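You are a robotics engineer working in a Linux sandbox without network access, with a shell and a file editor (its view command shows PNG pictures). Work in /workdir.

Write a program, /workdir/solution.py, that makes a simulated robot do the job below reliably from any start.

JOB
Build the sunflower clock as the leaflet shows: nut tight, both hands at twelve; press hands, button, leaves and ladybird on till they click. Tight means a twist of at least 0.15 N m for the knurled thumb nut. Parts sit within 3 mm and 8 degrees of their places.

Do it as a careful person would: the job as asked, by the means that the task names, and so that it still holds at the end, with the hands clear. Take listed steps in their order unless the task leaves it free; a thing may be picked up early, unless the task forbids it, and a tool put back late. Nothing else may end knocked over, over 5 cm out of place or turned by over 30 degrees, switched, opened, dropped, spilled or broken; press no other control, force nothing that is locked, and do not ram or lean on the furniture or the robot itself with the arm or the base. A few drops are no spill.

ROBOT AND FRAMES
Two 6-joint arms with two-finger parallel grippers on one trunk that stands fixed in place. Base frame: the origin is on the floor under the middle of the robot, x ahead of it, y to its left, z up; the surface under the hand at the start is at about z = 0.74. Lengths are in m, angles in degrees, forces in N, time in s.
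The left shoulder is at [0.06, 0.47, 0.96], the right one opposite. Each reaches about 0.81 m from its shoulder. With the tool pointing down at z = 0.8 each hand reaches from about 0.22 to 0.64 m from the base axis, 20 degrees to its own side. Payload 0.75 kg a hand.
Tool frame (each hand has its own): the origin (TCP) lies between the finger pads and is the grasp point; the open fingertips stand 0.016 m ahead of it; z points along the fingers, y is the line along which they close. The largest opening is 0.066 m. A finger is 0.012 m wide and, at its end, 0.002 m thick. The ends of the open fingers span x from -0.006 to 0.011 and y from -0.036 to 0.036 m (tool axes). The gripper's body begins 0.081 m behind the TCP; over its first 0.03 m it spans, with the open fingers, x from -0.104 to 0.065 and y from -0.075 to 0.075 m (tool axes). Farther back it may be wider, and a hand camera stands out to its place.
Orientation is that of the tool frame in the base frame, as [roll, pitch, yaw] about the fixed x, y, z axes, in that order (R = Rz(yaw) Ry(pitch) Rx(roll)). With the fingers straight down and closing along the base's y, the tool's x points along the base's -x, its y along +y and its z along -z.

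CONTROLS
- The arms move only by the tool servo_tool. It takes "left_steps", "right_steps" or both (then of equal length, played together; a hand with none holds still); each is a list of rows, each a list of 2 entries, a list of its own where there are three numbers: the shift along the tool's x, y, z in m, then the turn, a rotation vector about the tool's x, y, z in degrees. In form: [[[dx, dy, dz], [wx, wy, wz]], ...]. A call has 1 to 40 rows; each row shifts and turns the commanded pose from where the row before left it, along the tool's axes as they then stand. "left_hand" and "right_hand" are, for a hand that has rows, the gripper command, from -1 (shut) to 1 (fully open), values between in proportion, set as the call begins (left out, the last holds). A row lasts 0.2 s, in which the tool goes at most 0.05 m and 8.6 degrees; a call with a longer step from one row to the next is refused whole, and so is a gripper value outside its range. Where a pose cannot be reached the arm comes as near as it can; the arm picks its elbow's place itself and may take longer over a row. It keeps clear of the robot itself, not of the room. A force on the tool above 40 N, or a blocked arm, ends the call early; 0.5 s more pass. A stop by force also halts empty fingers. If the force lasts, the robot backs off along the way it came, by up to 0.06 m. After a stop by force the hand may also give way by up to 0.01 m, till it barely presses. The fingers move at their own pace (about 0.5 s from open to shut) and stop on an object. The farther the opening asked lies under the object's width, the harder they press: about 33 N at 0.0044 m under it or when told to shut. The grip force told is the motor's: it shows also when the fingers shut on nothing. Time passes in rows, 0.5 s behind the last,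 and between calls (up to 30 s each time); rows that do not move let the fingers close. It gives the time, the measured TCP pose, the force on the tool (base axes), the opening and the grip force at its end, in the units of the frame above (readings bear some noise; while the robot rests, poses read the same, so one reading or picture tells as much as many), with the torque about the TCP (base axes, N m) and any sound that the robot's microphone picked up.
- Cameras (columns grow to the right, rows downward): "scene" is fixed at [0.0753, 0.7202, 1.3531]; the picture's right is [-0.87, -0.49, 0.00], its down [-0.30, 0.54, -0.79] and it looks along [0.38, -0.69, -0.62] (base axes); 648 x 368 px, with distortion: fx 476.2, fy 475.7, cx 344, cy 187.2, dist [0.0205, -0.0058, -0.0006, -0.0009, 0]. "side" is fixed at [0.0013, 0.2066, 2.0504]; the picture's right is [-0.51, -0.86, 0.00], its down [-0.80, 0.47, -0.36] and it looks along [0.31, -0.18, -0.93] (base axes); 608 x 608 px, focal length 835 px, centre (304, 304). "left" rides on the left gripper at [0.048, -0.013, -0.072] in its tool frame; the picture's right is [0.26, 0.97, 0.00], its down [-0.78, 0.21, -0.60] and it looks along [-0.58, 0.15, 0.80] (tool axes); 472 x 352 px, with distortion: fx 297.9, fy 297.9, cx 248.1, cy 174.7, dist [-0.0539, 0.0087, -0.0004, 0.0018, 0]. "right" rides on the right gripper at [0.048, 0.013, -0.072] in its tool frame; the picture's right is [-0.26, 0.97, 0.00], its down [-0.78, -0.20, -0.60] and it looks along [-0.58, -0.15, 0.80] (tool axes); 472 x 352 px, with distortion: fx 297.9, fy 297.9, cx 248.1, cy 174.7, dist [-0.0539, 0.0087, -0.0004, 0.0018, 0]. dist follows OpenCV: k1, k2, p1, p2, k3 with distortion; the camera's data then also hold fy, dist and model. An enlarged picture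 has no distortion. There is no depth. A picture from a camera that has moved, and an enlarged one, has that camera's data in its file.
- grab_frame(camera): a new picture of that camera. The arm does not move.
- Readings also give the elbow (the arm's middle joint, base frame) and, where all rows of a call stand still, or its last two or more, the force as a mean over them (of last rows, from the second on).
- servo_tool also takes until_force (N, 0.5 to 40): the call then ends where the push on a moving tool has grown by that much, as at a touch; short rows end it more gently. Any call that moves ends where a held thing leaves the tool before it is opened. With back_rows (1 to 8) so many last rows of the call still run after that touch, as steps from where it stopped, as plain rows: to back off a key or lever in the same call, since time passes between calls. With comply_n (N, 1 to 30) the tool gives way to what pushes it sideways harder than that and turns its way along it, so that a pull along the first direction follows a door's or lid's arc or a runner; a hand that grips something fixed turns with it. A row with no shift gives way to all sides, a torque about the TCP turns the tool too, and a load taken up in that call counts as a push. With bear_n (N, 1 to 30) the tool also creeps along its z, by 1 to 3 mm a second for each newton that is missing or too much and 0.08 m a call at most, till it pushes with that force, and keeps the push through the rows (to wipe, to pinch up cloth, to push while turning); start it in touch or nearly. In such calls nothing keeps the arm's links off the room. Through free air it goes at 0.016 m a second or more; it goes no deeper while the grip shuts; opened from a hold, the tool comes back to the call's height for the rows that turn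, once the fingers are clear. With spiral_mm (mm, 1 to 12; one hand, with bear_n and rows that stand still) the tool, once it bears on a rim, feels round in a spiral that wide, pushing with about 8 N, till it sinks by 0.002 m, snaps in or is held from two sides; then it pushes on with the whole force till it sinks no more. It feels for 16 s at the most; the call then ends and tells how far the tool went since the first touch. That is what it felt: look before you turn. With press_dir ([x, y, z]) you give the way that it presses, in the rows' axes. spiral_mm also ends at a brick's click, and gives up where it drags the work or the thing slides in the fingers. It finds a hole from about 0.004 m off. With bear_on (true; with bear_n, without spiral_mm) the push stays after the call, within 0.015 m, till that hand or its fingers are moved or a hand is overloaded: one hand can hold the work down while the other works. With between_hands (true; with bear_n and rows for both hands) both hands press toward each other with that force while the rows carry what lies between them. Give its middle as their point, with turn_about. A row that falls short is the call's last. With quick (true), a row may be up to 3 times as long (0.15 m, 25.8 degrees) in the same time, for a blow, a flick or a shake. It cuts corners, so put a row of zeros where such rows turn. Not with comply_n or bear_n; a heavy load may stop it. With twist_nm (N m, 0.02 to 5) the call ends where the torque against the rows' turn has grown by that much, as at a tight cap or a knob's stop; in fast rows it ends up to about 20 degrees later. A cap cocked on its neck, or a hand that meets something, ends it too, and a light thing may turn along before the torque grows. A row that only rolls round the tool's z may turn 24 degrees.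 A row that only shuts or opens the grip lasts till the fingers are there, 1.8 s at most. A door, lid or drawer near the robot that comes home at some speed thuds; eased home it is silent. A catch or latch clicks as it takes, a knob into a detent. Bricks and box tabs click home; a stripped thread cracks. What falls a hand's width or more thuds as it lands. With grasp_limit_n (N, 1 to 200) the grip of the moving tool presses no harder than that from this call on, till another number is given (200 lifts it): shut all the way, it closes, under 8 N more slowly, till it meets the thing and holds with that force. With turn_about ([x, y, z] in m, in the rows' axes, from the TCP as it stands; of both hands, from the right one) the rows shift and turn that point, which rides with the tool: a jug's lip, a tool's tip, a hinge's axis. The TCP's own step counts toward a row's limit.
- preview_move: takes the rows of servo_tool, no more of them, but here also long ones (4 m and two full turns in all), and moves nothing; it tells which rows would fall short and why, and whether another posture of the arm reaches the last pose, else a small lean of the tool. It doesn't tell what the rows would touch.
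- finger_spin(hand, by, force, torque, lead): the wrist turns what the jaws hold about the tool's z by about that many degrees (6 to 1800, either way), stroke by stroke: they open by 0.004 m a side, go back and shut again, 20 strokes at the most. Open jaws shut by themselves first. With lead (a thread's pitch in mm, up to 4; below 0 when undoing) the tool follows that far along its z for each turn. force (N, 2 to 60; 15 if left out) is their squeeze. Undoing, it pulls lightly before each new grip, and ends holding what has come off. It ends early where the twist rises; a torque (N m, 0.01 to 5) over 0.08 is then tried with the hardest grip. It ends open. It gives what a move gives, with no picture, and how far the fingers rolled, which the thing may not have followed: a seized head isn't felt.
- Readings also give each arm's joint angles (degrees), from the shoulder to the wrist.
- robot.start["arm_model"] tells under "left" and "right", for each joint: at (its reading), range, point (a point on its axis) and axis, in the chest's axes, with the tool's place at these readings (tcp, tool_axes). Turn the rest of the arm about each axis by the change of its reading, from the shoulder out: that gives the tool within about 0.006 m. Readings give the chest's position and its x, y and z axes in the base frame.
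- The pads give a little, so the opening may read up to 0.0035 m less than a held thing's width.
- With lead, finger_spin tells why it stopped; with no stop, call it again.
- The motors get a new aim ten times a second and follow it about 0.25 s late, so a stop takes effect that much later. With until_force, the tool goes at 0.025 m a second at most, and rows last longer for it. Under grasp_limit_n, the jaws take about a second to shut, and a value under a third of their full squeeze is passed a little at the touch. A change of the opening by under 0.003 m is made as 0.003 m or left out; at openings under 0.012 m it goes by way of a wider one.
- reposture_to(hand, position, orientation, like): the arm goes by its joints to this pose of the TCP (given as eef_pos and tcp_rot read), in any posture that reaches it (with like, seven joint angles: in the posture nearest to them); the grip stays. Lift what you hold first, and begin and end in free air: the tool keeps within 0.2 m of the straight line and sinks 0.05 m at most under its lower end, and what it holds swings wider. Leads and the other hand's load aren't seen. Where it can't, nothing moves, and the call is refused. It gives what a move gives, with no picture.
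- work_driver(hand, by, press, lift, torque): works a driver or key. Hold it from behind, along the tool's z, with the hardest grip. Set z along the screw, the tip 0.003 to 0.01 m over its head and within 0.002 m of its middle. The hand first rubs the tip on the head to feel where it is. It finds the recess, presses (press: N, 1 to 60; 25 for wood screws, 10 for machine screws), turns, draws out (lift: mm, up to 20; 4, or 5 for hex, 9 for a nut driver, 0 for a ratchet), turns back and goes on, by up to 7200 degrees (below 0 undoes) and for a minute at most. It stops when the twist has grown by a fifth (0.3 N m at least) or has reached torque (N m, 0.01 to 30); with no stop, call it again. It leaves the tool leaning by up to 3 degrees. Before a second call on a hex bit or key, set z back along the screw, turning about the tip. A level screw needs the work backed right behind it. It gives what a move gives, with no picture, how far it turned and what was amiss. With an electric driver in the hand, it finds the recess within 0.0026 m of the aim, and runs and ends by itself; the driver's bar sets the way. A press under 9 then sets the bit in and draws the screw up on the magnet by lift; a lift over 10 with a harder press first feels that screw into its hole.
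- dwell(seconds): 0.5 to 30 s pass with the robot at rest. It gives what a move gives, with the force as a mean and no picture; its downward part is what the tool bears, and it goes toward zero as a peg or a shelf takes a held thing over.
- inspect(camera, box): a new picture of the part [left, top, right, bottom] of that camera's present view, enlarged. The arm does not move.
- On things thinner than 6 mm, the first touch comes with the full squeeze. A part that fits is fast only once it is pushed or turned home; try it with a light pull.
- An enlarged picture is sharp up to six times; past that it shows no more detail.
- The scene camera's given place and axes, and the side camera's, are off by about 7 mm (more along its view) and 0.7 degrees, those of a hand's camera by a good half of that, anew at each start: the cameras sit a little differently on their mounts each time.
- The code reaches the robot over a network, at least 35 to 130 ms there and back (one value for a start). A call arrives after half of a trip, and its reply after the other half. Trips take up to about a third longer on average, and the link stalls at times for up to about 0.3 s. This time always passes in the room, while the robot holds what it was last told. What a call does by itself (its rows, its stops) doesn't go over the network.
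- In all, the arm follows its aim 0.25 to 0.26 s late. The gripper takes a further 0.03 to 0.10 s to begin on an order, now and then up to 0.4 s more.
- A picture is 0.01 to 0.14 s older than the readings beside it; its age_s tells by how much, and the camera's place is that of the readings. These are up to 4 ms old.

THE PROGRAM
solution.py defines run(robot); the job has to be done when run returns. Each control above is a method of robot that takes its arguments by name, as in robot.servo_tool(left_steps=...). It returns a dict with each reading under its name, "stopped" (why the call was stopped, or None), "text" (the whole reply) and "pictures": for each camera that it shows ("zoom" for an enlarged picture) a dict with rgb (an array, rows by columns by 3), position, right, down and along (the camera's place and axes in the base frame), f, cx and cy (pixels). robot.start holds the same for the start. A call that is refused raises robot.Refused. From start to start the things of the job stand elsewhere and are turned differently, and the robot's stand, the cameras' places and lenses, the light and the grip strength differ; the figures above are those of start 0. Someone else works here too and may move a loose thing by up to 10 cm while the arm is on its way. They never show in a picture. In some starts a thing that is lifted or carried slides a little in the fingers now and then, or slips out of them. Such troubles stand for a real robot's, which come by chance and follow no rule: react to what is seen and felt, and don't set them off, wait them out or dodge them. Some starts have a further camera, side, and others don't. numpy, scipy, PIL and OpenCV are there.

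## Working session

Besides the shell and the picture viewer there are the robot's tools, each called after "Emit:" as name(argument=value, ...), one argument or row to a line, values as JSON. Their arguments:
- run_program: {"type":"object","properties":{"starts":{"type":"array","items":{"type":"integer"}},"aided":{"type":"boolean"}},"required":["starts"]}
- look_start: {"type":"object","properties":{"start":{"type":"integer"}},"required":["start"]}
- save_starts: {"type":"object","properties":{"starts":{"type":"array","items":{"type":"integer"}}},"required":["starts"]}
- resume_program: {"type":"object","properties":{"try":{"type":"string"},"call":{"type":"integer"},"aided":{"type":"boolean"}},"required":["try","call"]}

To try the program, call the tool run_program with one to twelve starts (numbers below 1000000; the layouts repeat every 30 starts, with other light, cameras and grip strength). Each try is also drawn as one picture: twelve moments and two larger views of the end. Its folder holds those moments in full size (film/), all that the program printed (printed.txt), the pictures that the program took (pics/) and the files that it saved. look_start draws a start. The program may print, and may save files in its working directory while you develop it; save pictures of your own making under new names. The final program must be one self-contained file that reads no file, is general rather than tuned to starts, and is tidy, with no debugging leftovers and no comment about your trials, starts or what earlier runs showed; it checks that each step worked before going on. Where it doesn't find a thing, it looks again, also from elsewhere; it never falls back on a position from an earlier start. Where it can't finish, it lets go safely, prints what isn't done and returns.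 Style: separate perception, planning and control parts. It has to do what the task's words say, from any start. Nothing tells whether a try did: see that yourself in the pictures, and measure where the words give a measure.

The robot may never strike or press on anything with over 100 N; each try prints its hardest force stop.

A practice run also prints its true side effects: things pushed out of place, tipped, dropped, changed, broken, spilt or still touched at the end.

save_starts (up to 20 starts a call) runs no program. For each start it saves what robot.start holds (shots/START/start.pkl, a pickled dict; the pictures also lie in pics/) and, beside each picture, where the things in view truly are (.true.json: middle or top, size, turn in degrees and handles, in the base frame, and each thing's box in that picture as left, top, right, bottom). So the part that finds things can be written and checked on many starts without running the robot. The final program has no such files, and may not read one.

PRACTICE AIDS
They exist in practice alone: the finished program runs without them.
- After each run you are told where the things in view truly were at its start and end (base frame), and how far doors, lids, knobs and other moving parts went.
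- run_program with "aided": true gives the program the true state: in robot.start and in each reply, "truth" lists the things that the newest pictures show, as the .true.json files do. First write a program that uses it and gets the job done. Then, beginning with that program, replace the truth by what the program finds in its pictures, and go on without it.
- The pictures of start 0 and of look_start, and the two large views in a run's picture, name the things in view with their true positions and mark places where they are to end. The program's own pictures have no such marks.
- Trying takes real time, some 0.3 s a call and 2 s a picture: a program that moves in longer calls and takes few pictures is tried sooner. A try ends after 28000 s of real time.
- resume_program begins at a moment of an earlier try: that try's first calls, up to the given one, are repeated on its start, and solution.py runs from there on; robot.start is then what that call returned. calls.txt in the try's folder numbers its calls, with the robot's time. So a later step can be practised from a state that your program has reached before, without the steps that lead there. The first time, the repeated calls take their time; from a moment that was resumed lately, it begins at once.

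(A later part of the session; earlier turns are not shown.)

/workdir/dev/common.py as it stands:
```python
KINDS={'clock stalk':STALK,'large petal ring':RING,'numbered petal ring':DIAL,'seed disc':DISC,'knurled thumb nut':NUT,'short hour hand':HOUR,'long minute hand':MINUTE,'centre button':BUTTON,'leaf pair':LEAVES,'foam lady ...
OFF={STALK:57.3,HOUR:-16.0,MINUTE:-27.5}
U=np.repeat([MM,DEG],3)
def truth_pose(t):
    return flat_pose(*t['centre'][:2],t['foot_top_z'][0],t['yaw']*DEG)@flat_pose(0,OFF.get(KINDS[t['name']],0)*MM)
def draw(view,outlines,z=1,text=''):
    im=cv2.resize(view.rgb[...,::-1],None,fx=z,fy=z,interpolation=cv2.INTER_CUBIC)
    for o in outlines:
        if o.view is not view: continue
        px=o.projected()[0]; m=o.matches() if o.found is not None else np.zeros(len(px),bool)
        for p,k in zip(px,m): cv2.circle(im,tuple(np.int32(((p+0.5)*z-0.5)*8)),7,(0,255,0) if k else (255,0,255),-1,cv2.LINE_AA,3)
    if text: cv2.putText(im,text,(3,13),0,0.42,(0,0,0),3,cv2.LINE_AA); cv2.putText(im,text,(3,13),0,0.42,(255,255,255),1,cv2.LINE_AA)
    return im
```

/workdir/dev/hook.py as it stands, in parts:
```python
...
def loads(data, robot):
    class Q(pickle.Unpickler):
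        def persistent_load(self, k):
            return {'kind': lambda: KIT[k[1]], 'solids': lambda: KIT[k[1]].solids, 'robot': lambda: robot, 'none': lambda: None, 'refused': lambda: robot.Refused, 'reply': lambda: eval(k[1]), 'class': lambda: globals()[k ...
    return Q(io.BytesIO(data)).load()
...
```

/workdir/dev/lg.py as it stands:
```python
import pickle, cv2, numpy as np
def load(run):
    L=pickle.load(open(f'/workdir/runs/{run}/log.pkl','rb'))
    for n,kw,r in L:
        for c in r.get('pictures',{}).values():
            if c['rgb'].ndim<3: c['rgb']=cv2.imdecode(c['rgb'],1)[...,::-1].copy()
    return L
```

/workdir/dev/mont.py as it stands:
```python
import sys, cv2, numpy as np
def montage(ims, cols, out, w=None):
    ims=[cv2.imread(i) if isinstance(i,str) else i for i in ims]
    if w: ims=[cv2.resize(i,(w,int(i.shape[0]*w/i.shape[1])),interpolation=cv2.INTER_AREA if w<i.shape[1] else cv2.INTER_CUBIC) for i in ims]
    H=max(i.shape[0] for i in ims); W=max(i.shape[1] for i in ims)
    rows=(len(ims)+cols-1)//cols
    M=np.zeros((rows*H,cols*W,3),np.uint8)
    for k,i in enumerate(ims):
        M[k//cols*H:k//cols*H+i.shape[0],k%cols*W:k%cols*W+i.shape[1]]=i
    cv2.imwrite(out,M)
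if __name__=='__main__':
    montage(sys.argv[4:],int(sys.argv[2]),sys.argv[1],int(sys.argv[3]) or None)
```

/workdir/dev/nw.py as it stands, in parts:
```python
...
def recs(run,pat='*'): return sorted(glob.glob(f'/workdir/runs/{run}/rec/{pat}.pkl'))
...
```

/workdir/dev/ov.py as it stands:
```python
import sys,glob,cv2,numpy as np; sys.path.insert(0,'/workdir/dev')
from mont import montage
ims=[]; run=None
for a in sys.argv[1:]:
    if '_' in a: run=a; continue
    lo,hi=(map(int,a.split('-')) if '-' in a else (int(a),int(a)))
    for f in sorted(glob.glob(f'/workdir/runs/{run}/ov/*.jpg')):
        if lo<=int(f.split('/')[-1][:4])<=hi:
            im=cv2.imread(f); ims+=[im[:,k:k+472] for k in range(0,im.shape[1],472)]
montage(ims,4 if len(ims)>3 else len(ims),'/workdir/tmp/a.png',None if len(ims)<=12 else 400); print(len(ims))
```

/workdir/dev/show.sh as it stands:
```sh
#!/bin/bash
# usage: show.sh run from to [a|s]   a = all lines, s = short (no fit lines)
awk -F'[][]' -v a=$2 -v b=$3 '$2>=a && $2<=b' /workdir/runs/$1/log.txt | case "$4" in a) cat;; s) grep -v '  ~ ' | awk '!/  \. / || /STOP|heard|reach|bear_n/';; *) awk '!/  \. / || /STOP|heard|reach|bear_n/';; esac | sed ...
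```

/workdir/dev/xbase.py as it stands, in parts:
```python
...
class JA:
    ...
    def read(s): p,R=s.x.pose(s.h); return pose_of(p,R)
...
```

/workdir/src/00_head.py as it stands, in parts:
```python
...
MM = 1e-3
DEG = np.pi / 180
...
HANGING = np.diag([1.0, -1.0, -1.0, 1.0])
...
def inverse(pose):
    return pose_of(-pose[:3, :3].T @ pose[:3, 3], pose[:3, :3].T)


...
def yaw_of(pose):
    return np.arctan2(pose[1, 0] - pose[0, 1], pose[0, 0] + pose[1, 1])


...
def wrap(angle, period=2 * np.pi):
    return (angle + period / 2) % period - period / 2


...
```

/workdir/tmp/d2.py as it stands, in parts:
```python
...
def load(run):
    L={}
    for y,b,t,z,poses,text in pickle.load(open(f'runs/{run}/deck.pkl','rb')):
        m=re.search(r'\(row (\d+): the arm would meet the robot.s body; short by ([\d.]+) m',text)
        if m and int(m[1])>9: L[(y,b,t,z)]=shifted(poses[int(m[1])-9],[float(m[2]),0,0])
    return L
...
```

```bash
cd /workdir; grep -n -E 'step (hour|minute|button|leaf)|truth (hour|minute)' runs/036_start66/log.txt | cut -c1-170; a=$(grep -E '>> step hour' runs/036_start66/log.txt | head -1 | sed -E 's/\[([0-9]+)\].*/\1/'); b=$(grep -E '>> step button' runs/036_start66/log.txt | head -1 | sed -E 's/\[([0-9]+)\].*/\1/'); W=200 dev/show.sh 036_start66 $a $b | grep -v -E 'settled|sight_' | cut -c1-200
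```

```text
623:[957] >> step hour hand
740:[1094]    truth hour hand [ 0.16  0.11 69.  ] 13.0 tilt 0 age 0 mine [-0.01  0.02 69.29] 1.6 0.9
741:[1094] >> step minute hand
813:[1174]    truth minute hand [ 0.92 -0.64 79.  ] -1.0 tilt 0 age 0 mine [-0.09  0.01 79.12] -0.0 0.9
814:[1174] >> step button
909:[1274] >> step leaf pair
1039:[1409]    truth hour hand [-0.18  0.12 69.  ] 14.0 tilt 0 age 0 mine [-0.08 -0.16 69.03] 1.7 0.0
1040:[1409]    truth minute hand [-0.47  0.64 79.  ] 0.0 tilt 0 age 0 mine [-0.09 -0.18 79.02] -0.6 0.0
[957] truth stalk [345.91 0.95 740.] -168.00 tilt 0 mine [343.37 3.41 740.] -167.60
[957] truth thumb nut [-0.09 -0.03 56.] -116.0 tilt 0 age 0 mine [0. 0. 56.] -54.9 0.0
[957] >> step hour hand
[957] >> place_stalk hour hand
[957] >> take hour hand right tilt 0 cost 1.0
[983] hold [0.1 -0.3 1. 0.6 -0.8 -0.] gap 16.5
[987] hold [0. -0.5 1.4 0.3 -0.8 -0.] gap 16.5
[989] >> post_lookout left hour hand 
[998] ~ watch_hour+stalk 0.75 0.84 0.68 0.79 tries 5
[998] at [5.3 -1.9 40.5 -1.1 -0.3 -0.1] h 109.5 corr [-0.1 -0.2 1.7 -0.2 -0.1 0.] [-0.1 0.6 -0.5 -0. -0.1 -0.2]
[998] >> aim 
[1007] ~ watch_hour+stalk 0.76 0.81 0.72 0.80 tries 1
[1007] at [-0.5 -1.9 32.1 -0.1 0.4 -0.1] h 101.1 corr [-0. -0.3 1.7 -0.1 -0.2 0.1] [-0.4 0.3 -0.2 0. -0.1 -0.2]
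[1013] ~ watch_hour+stalk 0.73 0.84 0.71 0.78 tries 1
[1013] at [-0.6 0.2 28.1 0.4 0.3 0.2] h 97.1 corr [-0.1 -0.2 1.6 -0.2 -0.1 0.] [-0.2 0.4 -0.5 0. -0.1 -0.2]
[1018] ~ watch_hour+stalk 0.80 0.78 0.79 0.70 tries 1
[1018] at [0.4 0.9 16.8 1.3 -0.5 0.4] h 85.8 corr [0.7 -0.2 1.7 -0.2 -0.2 0.] [-0.7 0.7 -0.8 -0. 0.1 -0.2]
[1018] gate 94 end
[1018] gate 88 end
[1018] >> aim 
[1026] ~ watch_hour+stalk 0.35 0.81 0.58 0.75 tries 3
[1026] at [-1.1 -0.6 12.5 -0.2 -0.2 0.5] h 81.5 corr [0.3 -0. 1.5 -0.3 0.1 0.] [-0.2 0.6 -0.4 0. -0.1 -0.2]
[1031] ? FAILED watch_hour+stalk 0.33 0.79 0.55 0.67 tries 3
[1031] ? FAILED watch_hour+stalk 0.32 0.80 tries 3
[1031] ~ watch_hour+stalk 0.55 0.67 tries 2
[1037] ? FAILED watch_hour+stalk 0.43 0.77 0.46 0.75 tries 7
[1037] ? FAILED watch_hour+stalk 0.43 0.80 tries 7
[1037] ~ watch_hour+stalk 0.58 0.71 tries 6
[1039] at [0.3 -0. 0.6 0.3 -0.4 2.8] h 69.6 corr [0.6 0.1 1.6 -0.4 -0.3 0.2] [-0.5 0.6 -0.8 -0.1 0. -0.2]
[1039] gate 78 end
[1039] >> lower
[1044] ~ watch_hour+stalk 0.32 0.79 0.63 0.77 tries 3
[1044] at [-0.5 0. 1.8 -0.4 -0. 1.3] h 70.8 corr [0.2 -0.2 1.4 -0.3 0.1 -0.] [-0.4 0.7 -0.2 0. -0. -0.2]
[1051] ? FAILED watch_hour+stalk 0.33 0.80 0.46 0.75 tries 7
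[1051] ? FAILED watch_hour+stalk 0.37 0.79 tries 7
[1051] ~ watch_hour+stalk 0.47 0.75 tries 7
[1057] ~ watch_hour+stalk 0.40 0.81 0.51 0.76 tries 7
[1057] at [-0.4 -0.3 5. -4.7 1. 3.5] h 74.0 corr [0.3 -0.5 1.4 -0.2 -0.1 0.] [-0.4 0.4 -0.4 0. -0.1 -0.2]
[1057] >> lower
[1062] ? FAILED watch_hour+stalk 0.32 0.74 0.52 0.74 tries 3
[1062] ? FAILED watch_hour+stalk 0.33 0.69 tries 3
[1062] ~ watch_hour+stalk 0.53 0.75 tries 2
[1068] ? FAILED watch_hour+stalk 0.33 0.75 0.51 0.74 tries 7
[1068] ? FAILED watch_hour+stalk 0.35 0.79 tries 7
[1068] ~ watch_hour+stalk 0.61 0.72 tries 6
[1070] at [0.6 -0.6 0.6 0.1 0.5 3.] h 69.6 corr [-0.2 -1.3 1.7 -0.3 -0.5 0.3] [-0.5 0. -0.4 -0. -0.1 0.]
[1075] ~ watch_hour+stalk 0.34 0.78 0.60 0.77 tries 3
[1075] at [-0.4 -0.2 1.5 -0.5 -0.4 0.8] h 70.5 corr [-0.8 -1.4 1.8 -0.1 -0.1 0.2] [-0.7 -0.3 -0.2 0.1 -0.1 -0.1]
[1076] . servo_ r 15 {'bear_n': 20, 'press_dir': [0.11040542607755234, -0.03267613665086878, 0.9933493403562556]} t 1286.80 F [-3.3, -3.3, 20.5] [-2.73, -4.32, 17.34] M [-0.11, 0.13, -0.05] gap 15.90 
[1081] ? FAILED watch_hour+stalk 0.35 0.81 0.49 0.74 tries 3
[1081] ? FAILED watch_hour+stalk 0.30 0.72 tries 3
[1081] ~ watch_hour+stalk 0.49 0.76 tries 3
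[1087] ~ watch_hour+stalk 0.41 0.75 0.50 0.74 tries 7
[1087] at [-0.1 -0.1 0.2 -2.9 0.7 0.5] h 69.2 corr [-0.5 -1.1 2.2 -0.3 -0.2 0.2] [-0.5 -0.1 -0.3 -0.1 -0. -0.]
[1087] >> release
[1093] ~ watch_hour+stalk 0.46 0.83 0.48 0.75 tries 6
[1093] on post [-0. 0. 69.3] yaw 1.6 tilt 0.9
[1094] truth stalk [349.86 2.4 740.] -166.00 tilt 0 mine [348.12 4.22 740.02] -167.03
[1094] truth hour hand [0.16 0.11 69.] 13.0 tilt 0 age 0 mine [-0.01 0.02 69.29] 1.6 0.9
[1094] >> step minute hand
[1094] >> place_stalk minute hand
[1094] >> take minute hand right tilt 0 cost 1.8
[1116] hold [0.2 -0.5 0.2 0.2 -0.4 0.3] gap 16.5
[1120] hold [0.3 -0.5 0.3 0.2 -0.7 0.3] gap 16.5
[1122] >> post_lookout left minute hand 
[1131] ~ watch_minute+stalk 0.81 0.83 0.69 0.66 tries 5
[1131] at [2.6 -0.2 27.2 -0. -0.1 -0.3] h 106.2 corr [-0.2 -0.3 1.5 -0.1 -0. -0.] [-0.2 0.6 -0.5 -0.1 -0.1 -0.1]
[1131] >> aim 
[1144] ~ watch_minute+stalk 0.86 0.84 0.73 0.65 tries 1
[1144] at [-1.2 -1.1 21.1 0.1 -0.2 -0.4] h 100.1 corr [0.2 -0. 1.6 -0.1 -0.1 0.1] [-0.4 0.2 -0.4 -0. -0. -0.1]
[1149] ~ watch_minute+stalk 0.84 0.81 0.74 0.67 tries 1
[1149] at [0.6 0.9 9.2 0.9 -0.6 -0.3] h 88.2 corr [-0.2 -0.2 1.9 -0.1 -0.1 0.1] [-0.1 0.2 -0.8 -0. -0.1 -0.2]
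[1149] gate 94 end
[1149] >> aim 
[1156] ~ watch_minute+stalk 0.87 0.80 0.75 0.67 tries 1
[1156] at [-0.4 -0.8 11.3 0.3 -0.1 -0.2] h 90.3 corr [-0.2 -0.5 1.6 -0.2 -0.1 0.1] [-0.6 0.3 -0.5 0. -0.2 -0.2]
[1161] ~ watch_minute+stalk 0.84 0.79 0.74 0.68 tries 1
[1161] at [0.2 0.3 2.4 1.1 -0.6 0.2] h 81.4 corr [0.2 0.5 1.9 -0.2 -0.1 0.] [-0.3 0.5 -0.4 -0. -0.2 -0.2]
[1161] gate 88 end
[1161] >> lower
[1162] . servo_ r 15 {'bear_n': 20, 'press_dir': [0.07883975737775553, -0.0236380782190486, 0.996607010769404]} t 1388.40 F [-1.8, -4.1, 19.9] [-1.81, -2.7, 17.18] M [-0.1, 0.17, 0.02] gap 17.00 heard
[1167] ~ watch_minute+stalk 0.79 0.76 0.69 0.70 tries 2
[1167] at [-0.2 0.2 -0. 0.2 0.2 0.2] h 79.0 corr [0.6 0.5 1.9 -0.3 0.1 0.] [0.1 0.9 0. -0.3 -0.1 -0.2]
[1167] >> release
[1173] ~ watch_minute+stalk 0.83 0.79 0.85 0.70 tries 3
[1173] on post [-0.1 0. 79.1] yaw -0.0 tilt 0.9
[1174] truth stalk [348.86 0.4 740.] -166.00 tilt 0 mine [347.78 3.43 740.01] -166.90
[1174] truth minute hand [0.92 -0.64 79.] -1.0 tilt 0 age 0 mine [-0.09 0.01 79.12] -0.0 0.9
[1174] >> step button
[1174] >> place_stalk button
[1174] >> relay button
[1174] >> take button right tilt 33 cost 3.1
```

```bash
cd /workdir; python3 dev/ov.py 036_start66 1018 1026 1044 1093; dev/show.sh 036_start66 1018 1027 a | cut -c1-220
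```

```text
8
[1018] ~ watch_hour+stalk 0.80 0.78 0.79 0.70 tries 1
[1018] at [0.4 0.9 16.8 1.3 -0.5 0.4] h 85.8 corr [0.7 -0.2 1.7 -0.2 -0.2 0.] [-0.7 0.7 -0.8 -0. 0.1 -0.2]
[1018] gate 94 end
[1018] gate 88 end
[1018] >> aim 
[1019] . servo_ r 4 t 1207.60 F [-0.3, -1.9, 1.3] M [-0.11, 0.09, -0.01] gap 15.90 
[1020] . servo_ r 2 t 1208.60 F [3.1, 7.4, -1.8] M [-0.08, 0.0, 0.03] gap 15.90 
[1021] . servo_ r 3 t 1209.80 F [2.3, 2.7, -2.2] M [0.13, -0.01, 0.0] gap 15.90 
[1022] . servo_ r 1 t 1210.60 F [1.4, 3.7, -1.9] M [0.01, 0.06, -0.02] gap 15.90 
[1022] settled [0.2 -0.5 -0.2] 0.4
[1026] ~ watch_hour+stalk 0.35 0.81 0.58 0.75 tries 3
[1026] at [-1.1 -0.6 12.5 -0.2 -0.2 0.5] h 81.5 corr [0.3 -0. 1.5 -0.3 0.1 0.] [-0.2 0.6 -0.4 0. -0.1 -0.2]
[1027] . servo_ r 12 t 1217.80 F [-1.1, -2.0, 0.9] M [-0.03, 0.04, -0.01] gap 15.90 
```

View /workdir/tmp/a.png

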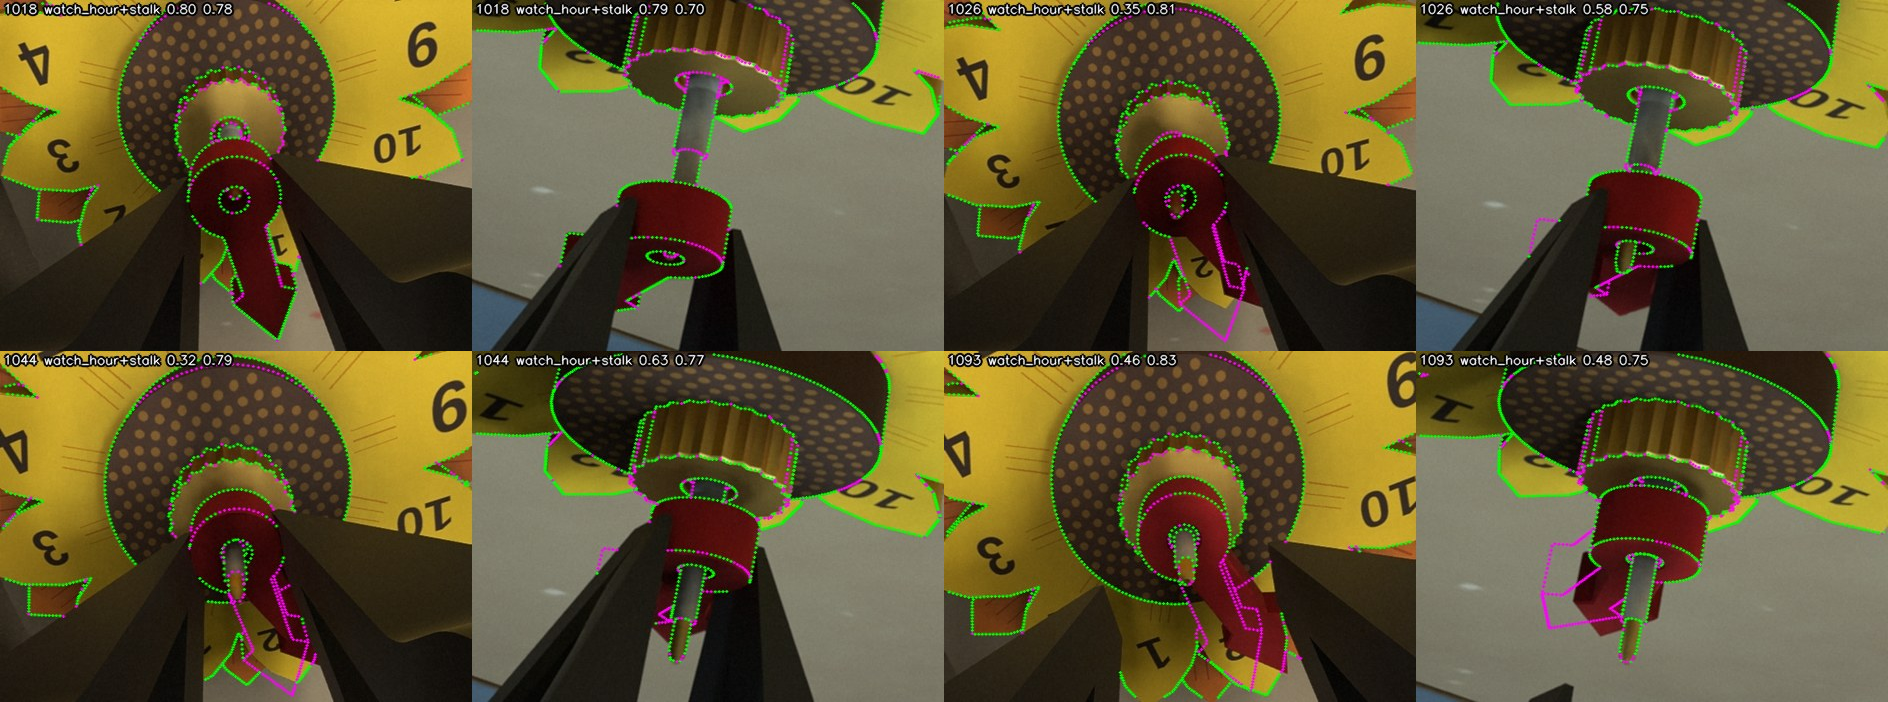

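```bash
cd /workdir; cat > tmp/s1.py <<'EOF'
import re, glob, sys, collections, numpy as np
D = collections.defaultdict(list)
for f in sorted(sum([glob.glob(f'runs/{b}_*/log.txt') for b in sys.argv[1:]], [])):
    for l in open(f):
        m = re.match(r'\[(\d+)\]\s+~ (watch|sight_held|sight)_(\S+) ([\d. ]+) tries', l)
        if m:
            s = [float(x) for x in m[4].split()]
            D[m[2], m[3]].append((s, f.split('/')[1], int(m[1])))
for k, v in sorted(D.items()):
    if k[0] == 'watch':
        two = [x for x in v if len(x[0]) == 4]
        a = np.array([x[0] for x in two])
        print(k[1].ljust(16), len(v), len(two), 'own', np.percentile(a[:, 0], [1, 5, 25, 50]).round(2), 'side', np.percentile(a[:, 2], [1, 5, 25, 50]).round(2), 'clock', np.percentile(a[:, [1, 3]], [1, 5, 50]).round(2))
        low = sorted(two, key=lambda x: x[0][0] + x[0][2])[:6]
        print('      ', [(x[1][-11:].replace('start', ''), x[2], x[0][0], x[0][2]) for x in low])
    else:
        a = np.array([x[0][0] for x in v]); print(k, len(v), np.percentile(a, [0, 1, 5, 25, 50]).round(2))
EOF
python3 tmp/s1.py 032 033 036
```

```text
('sight', 'button') 210 [0.63 0.65 0.71 0.85 0.91]
('sight', 'hour') 181 [0.53 0.56 0.71 0.87 0.91]
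('sight', 'ladybird') 182 [0.51 0.56 0.59 0.77 0.85]
('sight', 'large') 144 [0.63 0.67 0.74 0.92 0.94]
('sight', 'leaf') 59 [0.53 0.58 0.63 0.78 0.8 ]
('sight', 'leaves') 75 [0.52 0.55 0.59 0.78 0.8 ]
('sight', 'minute') 148 [0.54 0.61 0.71 0.83 0.88]
('sight', 'numbered') 145 [0.56 0.58 0.66 0.89 0.91]
('sight', 'seed') 208 [0.5  0.51 0.61 0.77 0.83]
('sight', 'stalk') 894 [0.45 0.52 0.63 0.74 0.82]
('sight', 'thumb') 228 [0.51 0.51 0.53 0.65 0.72]
('sight_held', 'button') 94 [0.75 0.77 0.81 0.85 0.88]
('sight_held', 'hour') 82 [0.57 0.62 0.69 0.76 0.8 ]
('sight_held', 'ladybird') 86 [0.55 0.56 0.57 0.66 0.69]
('sight_held', 'large') 68 [0.83 0.83 0.85 0.86 0.88]
('sight_held', 'leaf') 28 [0.55 0.55 0.58 0.66 0.7 ]
('sight_held', 'leaves') 37 [0.51 0.51 0.52 0.66 0.69]
('sight_held', 'minute') 70 [0.56 0.59 0.7  0.82 0.86]
('sight_held', 'numbered') 68 [0.73 0.74 0.78 0.81 0.82]
('sight_held', 'seed') 94 [0.57 0.57 0.63 0.69 0.72]
('sight_held', 'stalk') 70 [0.52 0.53 0.56 0.65 0.72]
('sight_held', 'thumb') 95 [0.58 0.58 0.64 0.68 0.71]
button+stalk     161 157 own [0.8  0.84 0.88 0.92] side [0.48 0.68 0.85 0.89] clock [0.67 0.69 0.78]
       [('032_18', 1208, 0.75, 0.06), ('036_61', 1281, 0.92, 0.42), ('033_39', 1036, 0.78, 0.57), ('036_63', 1055, 0.9, 0.52), ('036_65', 1033, 0.89, 0.57), ('036_69', 1258, 0.96, 0.55)]
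hour+stalk       305 297 own [0.35 0.62 0.69 0.73] side [0.49 0.57 0.69 0.74] clock [0.63 0.67 0.76]
       [('036_66', 1087, 0.41, 0.5), ('036_66', 1057, 0.4, 0.51), ('036_66', 1026, 0.35, 0.58), ('036_66', 1075, 0.34, 0.6), ('036_66', 1093, 0.46, 0.48), ('032_18', 976, 0.46, 0.49)]
ladybird+stalk   164 161 own [0.48 0.66 0.75 0.8 ] side [0.44 0.52 0.74 0.82] clock [0.51 0.59 0.74]
       [('036_66', 1397, 0.47, 0.47), ('036_68', 1440, 0.76, 0.24), ('036_61', 1401, 0.57, 0.45), ('032_18', 1329, 0.49, 0.57), ('032_4', 1157, 0.46, 0.65), ('036_69', 1418, 0.57, 0.62)]
large+stalk      218 210 own [0.33 0.82 0.85 0.87] side [0.52 0.66 0.75 0.78] clock [0.36 0.45 0.66]
       [('036_61', 298, 0.33, 0.62), ('036_61', 311, 0.33, 0.79), ('036_61', 316, 0.36, 0.78), ('036_61', 306, 0.33, 0.83), ('032_18', 489, 0.85, 0.44), ('036_61', 327, 0.9, 0.44)]
leaf+stalk       71 71 own [0.53 0.6  0.66 0.69] side [0.5  0.54 0.64 0.67] clock [0.46 0.64 0.79]
       [('036_61', 1323, 0.51, 0.6), ('036_64', 1021, 0.6, 0.54), ('036_70', 1074, 0.61, 0.54), ('036_70', 1095, 0.58, 0.57), ('036_68', 1344, 0.67, 0.51), ('036_64', 1061, 0.73, 0.46)]
leaves+stalk     108 108 own [0.49 0.56 0.65 0.7 ] side [0.45 0.49 0.6  0.66] clock [0.64 0.7  0.8 ]
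       [('032_20', 1247, 0.52, 0.51), ('033_37', 1352, 0.28, 0.75), ('032_18', 1262, 0.6, 0.45), ('033_31', 1018, 0.49, 0.6), ('032_4', 1074, 0.55, 0.56), ('032_18', 1250, 0.49, 0.63)]
minute+stalk     237 232 own [0.64 0.7  0.76 0.8 ] side [0.51 0.63 0.72 0.77] clock [0.65 0.68 0.76]
       [('036_68', 1156, 0.64, 0.32), ('036_65', 974, 0.63, 0.38), ('033_37', 1124, 0.69, 0.51), ('036_70', 952, 0.69, 0.51), ('036_63', 983, 0.68, 0.53), ('036_70', 927, 0.63, 0.6)]
numbered+stalk   191 188 own [0.44 0.68 0.76 0.78] side [0.59 0.64 0.73 0.78] clock [0.41 0.48 0.69]
       [('036_67', 390, 0.34, 0.67), ('036_64', 388, 0.27, 0.79), ('033_30', 417, 0.78, 0.39), ('036_64', 394, 0.45, 0.83), ('036_64', 399, 0.46, 0.83), ('032_24', 498, 0.63, 0.69)]
seed+stalk       326 325 own [0.6  0.65 0.72 0.75] side [0.52 0.56 0.67 0.73] clock [0.59 0.64 0.81]
       [('033_54', 633, 0.64, 0.52), ('036_66', 526, 0.63, 0.57), ('036_66', 517, 0.66, 0.54), ('033_54', 625, 0.73, 0.48), ('036_64', 448, 0.6, 0.61), ('036_68', 677, 0.68, 0.53)]
thumb+stalk      593 593 own [0.53 0.58 0.67 0.7 ] side [0.42 0.46 0.54 0.59] clock [0.61 0.7  0.8 ]
       [('032_23', 1114, 0.54, 0.45), ('032_23', 1210, 0.53, 0.47), ('032_23', 1132, 0.49, 0.52), ('032_23', 1123, 0.53, 0.49), ('032_23', 1202, 0.52, 0.5), ('032_18', 855, 0.55, 0.48)]
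```

```bash
cd /workdir; grep -E '!!' runs/036_*/log.txt | cut -c1-120; python3 dev/ov.py 2>&1 | tail -2; cat dev/ov.py
```

```text
runs/036_start61/log.txt:[364] !! setback step the numbered petal ring has slid
runs/036_start61/log.txt:[949] !! setback step the hour hand has slid
runs/036_start62/log.txt:[558] !! setback take the thumb nut is lost from sight
runs/036_start62/log.txt:[902] !! setback step the hour hand has slid
runs/036_start66/log.txt:[617] !! setback step the thumb nut has slid
runs/036_start67/log.txt:[599] !! setback take the thumb nut is lost from sight
runs/036_start67/log.txt:[1337] !! setback step the ladybird has slid
runs/036_start68/log.txt:[479] !! setback take the seed disc is not where it was
runs/036_start69/log.txt:[317] !! setback take the large petal ring is lost from sight
    H=max(i.shape[0] for i in ims); W=max(i.shape[1] for i in ims)
ValueError: max() iterable argument is empty
import sys,glob,cv2,numpy as np; sys.path.insert(0,'/workdir/dev')
from mont import montage
ims=[]; run=None
for a in sys.argv[1:]:
    if '_' in a: run=a; continue
    lo,hi=(map(int,a.split('-')) if '-' in a else (int(a),int(a)))
    for f in sorted(glob.glob(f'/workdir/runs/{run}/ov/*.jpg')):
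        if lo<=int(f.split('/')[-1][:4])<=hi:
            im=cv2.imread(f); ims+=[im[:,k:k+472] for k in range(0,im.shape[1],472)]
montage(ims,4 if len(ims)>3 else len(ims),'/workdir/tmp/a.png',None if len(ims)<=12 else 400); print(len(ims))
```

```bash
cd /workdir; python3 dev/ov.py 036_start61 298 311 036_start67 390 036_start64 388 036_start66 1397 032_start18 976
```

```text
12
```

View /workdir/tmp/a.png

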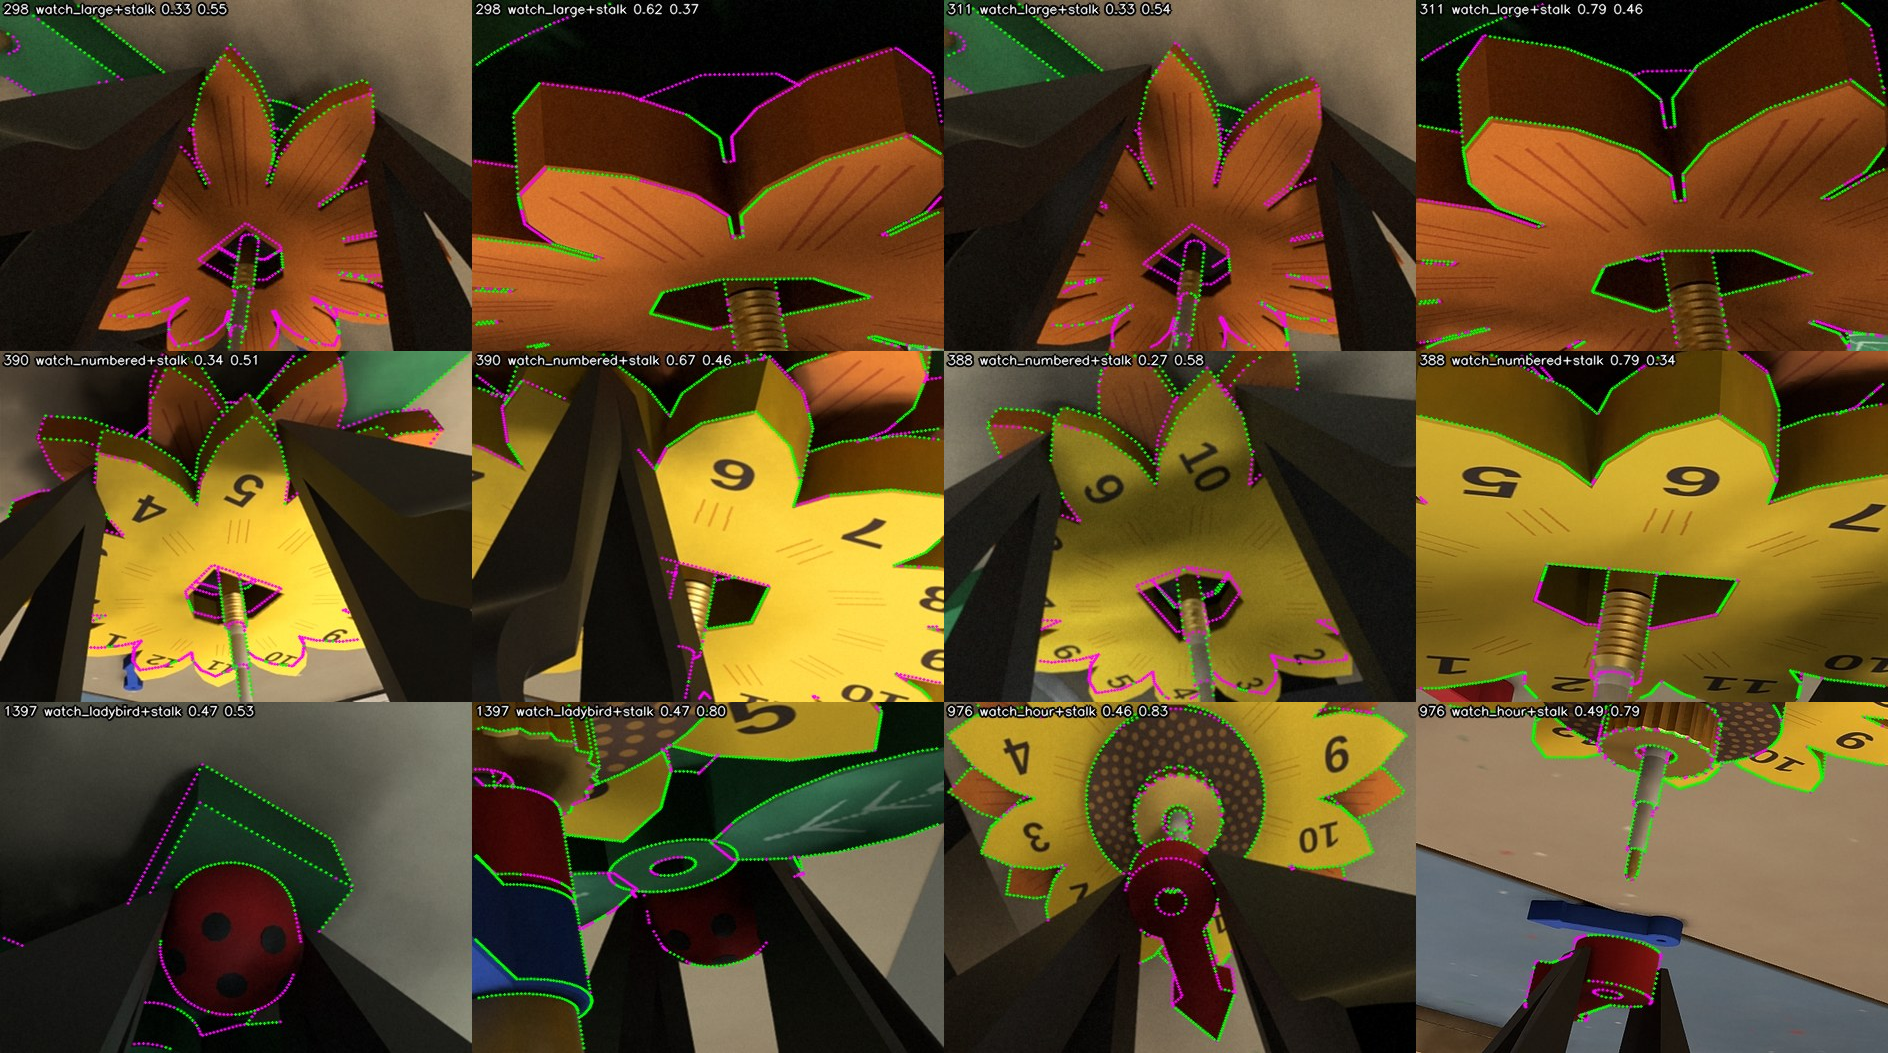

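```bash
cd /workdir; python3 dev/ov.py 036_start61 362-364 947-949 036_start62 556-558 900-902 036_start66 615-617 036_start67 597-599 1335-1337 036_start69 315-317
```

```text
16
```

View /workdir/tmp/a.png

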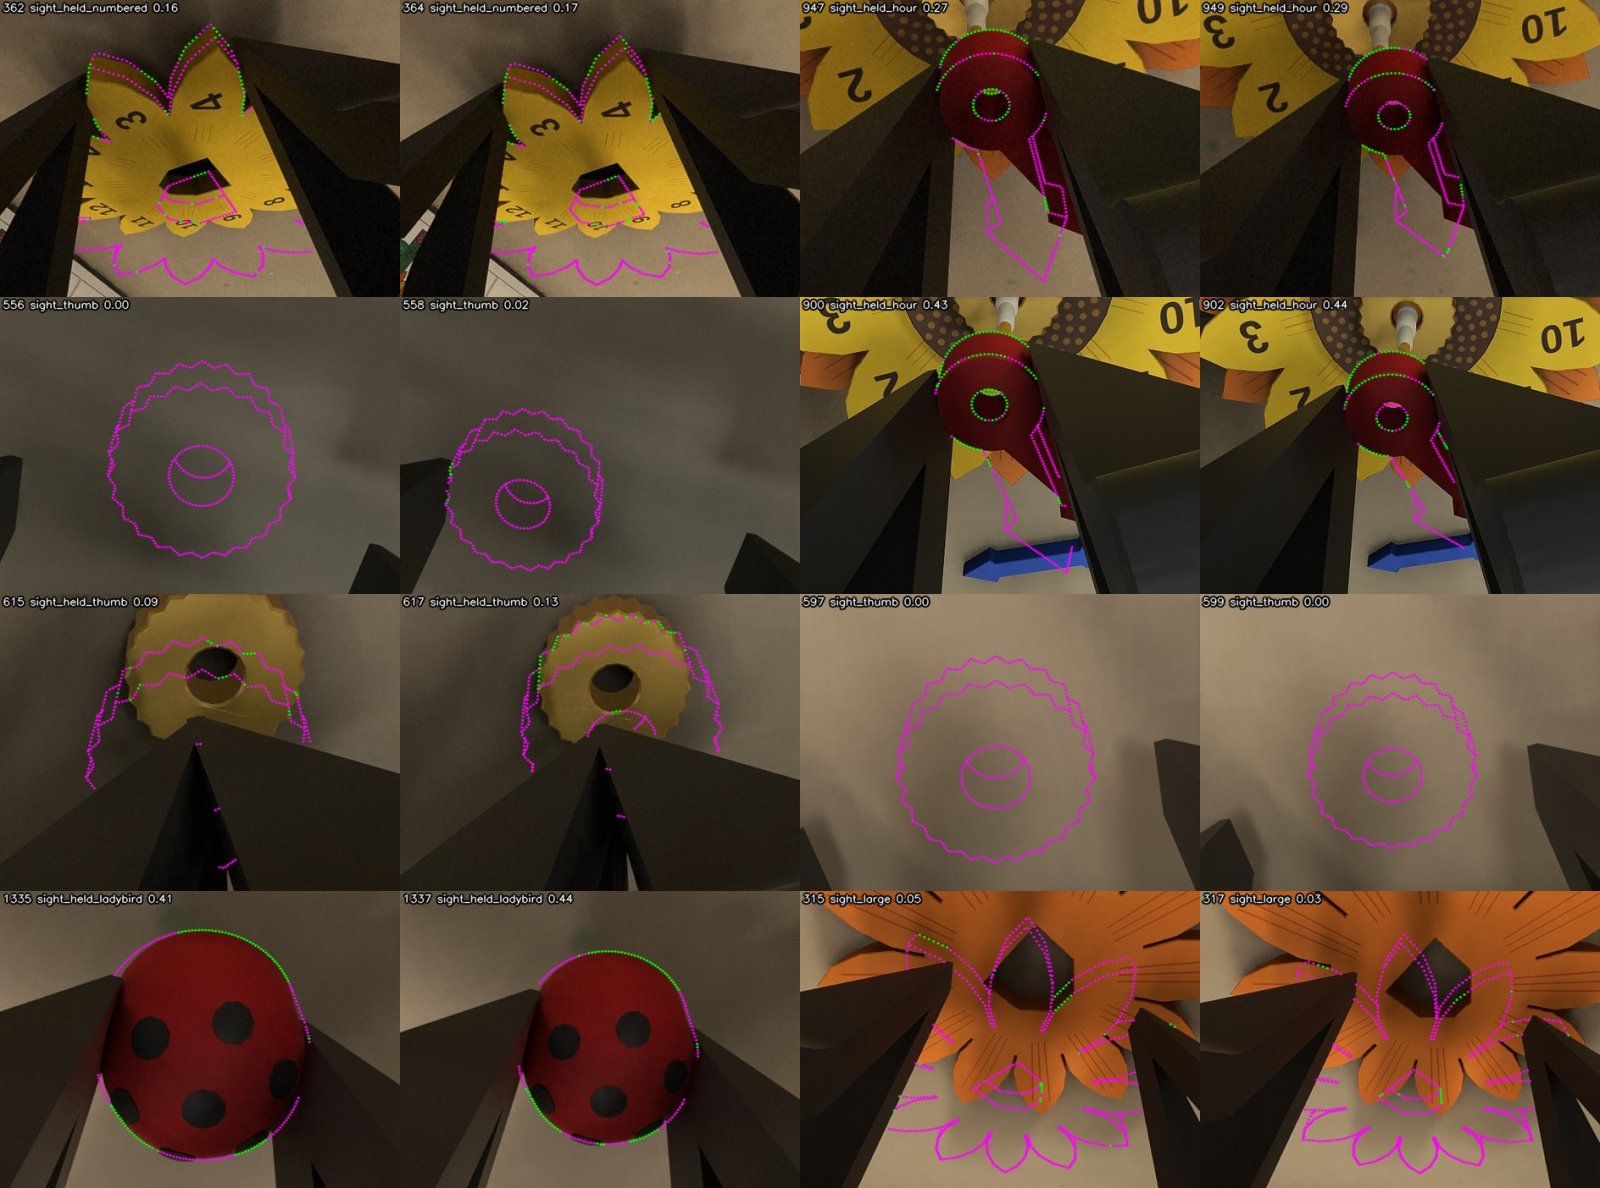

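```bash
cd /workdir; cat > tmp/s2.py <<'EOF'
exec(open('/workdir/dev/nw.py').read())
for run in sorted(os.path.basename(p) for p in glob.glob('/workdir/runs/036_*') + glob.glob('/workdir/runs/033_*')):
    for nm in ('hour', 'minute', 'lea'):
        row = []
        for f in recs(run, f'*watch_{nm}*'):
            try: name, state, shots, truth = pickle.load(open(f, 'rb')); scene, a, k = loads(state, None)
            except Exception as e: continue
            arms, part = a[:2]; arm = arms[0]
            if part.frame.parent is not arm.tool: continue
            bearing = yaw_of(inverse(part.pose) @ arm.pose @ HANGING)
            row.append(f'{wrap(bearing - part.kind.pinches[0].bearing * DEG, np.pi) / DEG:.0f}/{arm.gap / MM:.1f}')
        print(run[-11:], nm, *row)
EOF
python3 tmp/s2.py | sort -k2,2 -s | cut -c1-170
```

```text
033_start28 hour 0/15.9 1/15.9 1/16.1 1/16.4 1/16.4 1/16.4 1/16.4 1/16.4 1/16.4
033_start29 hour -0/16.3 -0/16.3 -0/16.3 0/16.8 0/16.8 0/16.8 0/16.8 0/16.8 0/16.8
033_start30 hour
033_start31 hour 1/15.8 1/15.8 1/15.8 1/16.6 1/16.6 1/16.6 1/16.6 1/16.6 1/16.6
033_start32 hour 1/16.3 1/16.3 1/16.3 1/16.5 1/16.8 1/16.8 1/16.8 1/16.8 1/16.8 1/16.8
033_start33 hour
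033_start35 hour -2/16.0 -1/16.0 -2/16.0 -2/16.3 -2/16.3 -2/16.3 -2/16.3 -2/16.3 -2/16.3
033_start37 hour 0/16.3 0/16.3 0/16.3 0/16.7 0/16.7 0/16.7 0/16.7 0/16.7 0/16.7 0/17.1
033_start38 hour -1/16.5 -1/16.5 -1/16.5 -1/16.9 -1/16.9 -1/16.9 -1/16.9 -1/16.9
033_start39 hour -0/16.0 -1/16.0 -1/16.3 -1/16.3 -1/16.3 -1/16.3 -1/16.3 -1/16.3 -1/16.3 -1/16.3 -1/16.3
033_start53 hour -0/16.2 -0/16.2 -1/16.7 -1/16.8 -1/16.8 -1/16.8 -1/16.8 -0/16.8 -1/16.8
033_start54 hour 1/16.4 1/16.4 1/16.4 1/16.4 1/16.9 1/16.9 1/16.9 1/16.9 1/16.9 1/16.9 1/16.9 1/16.9
036_start60 hour 0/16.3 1/16.3 0/16.3 1/16.7 1/16.9 1/16.9 1/16.9 1/16.9 1/16.9
036_start61 hour -1/15.9 -1/15.9 -1/16.2 -1/16.5 -1/16.5 -1/16.5 -1/16.5 -1/16.5 -1/16.5
036_start62 hour -1/16.4 -1/16.4 -1/16.6 -1/16.7 -1/16.7 -1/16.7 -1/16.7 -1/16.7 -1/16.7
036_start63 hour -0/16.4 -0/16.4 -0/16.4 -0/16.8 -0/16.8 -0/16.8 -0/16.8 -0/16.8 -0/16.8 0/16.8 0/16.8 0/16.8
036_start64 hour 0/16.3 0/16.3 0/16.3 0/16.3 0/16.3 0/16.3 0/16.8 0/16.9 0/16.9 1/16.9 0/16.9 1/16.9
036_start65 hour 0/16.5 0/16.5 0/16.6 0/16.9 0/16.9 1/17.2 1/17.0
036_start66 hour -2/16.5 -2/16.5 -2/16.5 -2/16.8 -2/15.9 -2/15.9 -2/15.9 -4/15.9 -0/15.9 -3/15.9 -2/15.9 -2/15.9 -6/15.9 -7/15.9 -6/15.9
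036_start67 hour -1/16.3 -0/16.3 -0/16.3 -0/16.6 -0/16.6 -0/16.6 -0/16.6 -0/16.6 -0/16.6 -0/16.6 -0/16.6
036_start68 hour -0/16.4 0/16.4 0/16.4 -0/16.9 -0/16.9 -0/16.9 0/16.9 0/16.9 -0/16.9 0/16.9
036_start69 hour 13/16.1 13/16.1 13/16.1 13/16.5 13/16.5 13/16.5 14/16.5 14/16.5 -0/16.9 2/16.9 2/17.1
036_start70 hour -0/16.3 -0/16.3 -0/16.7 -0/16.7 0/16.7 0/16.7 0/16.7 0/16.7 0/16.7
036_start71 hour 0/16.0 0/16.0 0/16.4 1/16.5 1/16.5 1/16.5 1/16.5
033_start28 lea 12/17.4 13/17.9 12/17.9 12/17.9 -0/19.0 0/19.0
033_start29 lea 0/19.0 0/19.4 0/19.4 0/19.4 0/19.4
033_start30 lea
033_start31 lea 0/18.4 1/19.1 1/19.1 1/19.1 1/18.7 1/18.7
033_start32 lea 1/18.9 1/19.2 1/19.5 1/19.4 1/19.4
033_start33 lea
033_start35 lea 0/18.9 0/19.6 0/19.6 0/19.6 1/19.4
033_start37 lea 1/19.0 1/19.8 1/19.8 1/19.4
033_start38 lea 1/18.9 1/19.6 1/19.6 1/19.6
033_start39 lea 1/19.0 1/19.4 1/19.4 1/19.4 2/19.0
033_start53 lea 1/18.9 1/19.5 1/19.5 1/19.5 1/19.5 1/19.5 1/19.5 2/19.3
033_start54 lea 0/19.0 0/19.5 0/19.5 0/19.5 1/19.5
036_start60 lea 0/19.2 0/19.6 0/19.6 0/19.6
036_start61 lea -0/18.4 -0/18.9 0/18.9 0/18.9
036_start62 lea 0/18.9 -0/19.4 0/19.4 0/19.4 1/19.4
036_start63 lea 0/19.1 -0/19.5 0/19.5 0/19.5 1/19.1
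036_start64 lea 1/19.1 1/19.5 1/19.5 1/19.5 1/19.5 1/19.5 1/19.3 2/19.1
036_start65 lea 1/19.1 1/19.6 1/19.6 1/19.6 2/19.5
036_start66 lea 0/19.2 0/19.6 0/19.6 0/19.6 1/19.6
036_start67 lea 0/18.9 0/19.5 0/19.5 0/19.5
036_start68 lea 0/19.0 0/19.5 0/19.5 0/19.5 2/19.2
036_start69 lea 0/19.2 0/19.6 0/19.6 0/19.6
036_start70 lea 1/19.0 1/19.8 1/19.4 1/19.4 1/19.4 1/19.4
036_start71 lea 0/18.9 0/19.3 0/19.5 0/19.5
033_start28 minute -0/16.4 1/16.4 1/16.9 1/16.9 1/16.9 1/16.9 1/16.9
033_start29 minute -1/16.3 -1/16.8 -1/16.8 -1/16.8 -1/16.8 -1/16.8 -1/16.8
033_start30 minute
033_start31 minute 0/16.2 0/16.6 0/16.6 0/16.6 0/16.6 0/16.6 0/16.6
033_start32 minute 0/16.3 0/16.3 0/16.8 0/16.8 0/16.8 0/16.8
033_start33 minute
033_start35 minute 1/16.3 1/16.8 1/16.8 1/16.8 1/16.8 1/16.8
033_start37 minute -0/16.3 -0/16.3 -0/16.7 0/16.7 0/16.7 -0/17.1
033_start38 minute -0/16.3 -0/16.7 -0/16.7 -0/16.7 -0/16.7 -0/16.7
033_start39 minute -1/16.3 -1/16.3 -1/16.7 -1/16.7 -1/16.7
033_start53 minute -0/16.2 -0/16.8 -0/16.8 -0/16.8 -0/16.8 -0/16.8 -0/16.8
033_start54 minute 1/16.4 1/16.4 1/16.9 1/16.9 1/16.9 1/16.9
036_start60 minute -1/16.3 -1/16.9 -1/16.9 -1/16.9 -1/16.9 -1/16.9 -1/16.9
036_start61 minute 1/16.2 1/16.5 1/16.5 1/16.5 1/16.5 1/16.5 1/16.7
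036_start62 minute 0/16.4 0/16.7 0/16.7 0/16.7 0/16.7 0/16.7 0/16.7 0/16.7 0/16.7 0/16.7
036_start63 minute 1/16.4 1/16.8 1/16.8 1/16.8 1/16.8 1/16.8 1/16.8
036_start64 minute -11/16.1 -12/16.1 -12/16.5 -12/16.5 -12/16.5 -0/16.9 -0/16.9 -0/16.9
036_start65 minute 1/16.5 1/16.9 1/16.9 1/16.9 1/16.9 1/16.9 1/16.9 1/16.9 1/17.0
036_start66 minute -0/16.5 -0/17.0 -0/17.0 -0/17.0 -0/17.0 -0/17.0
036_start67 minute 0/16.3 0/16.3 0/16.6 0/16.6 0/16.6 0/16.6
036_start68 minute 1/15.9 1/15.9 2/16.4 1/16.4 1/16.4 1/16.4 1/16.4 1/16.4 1/16.4 1/16.4 1/16.4 1/16.4 1/16.4
036_start69 minute 0/16.6 0/16.6 0/16.9 0/16.9 0/16.9 0/16.9 0/16.9 0/17.1
036_start70 minute 0/16.3 0/16.3 0/16.7 0/16.7 0/16.7 0/17.1
036_start71 minute -1/16.4 -1/16.3 -1/16.8 -1/16.8 -1/16.9
```

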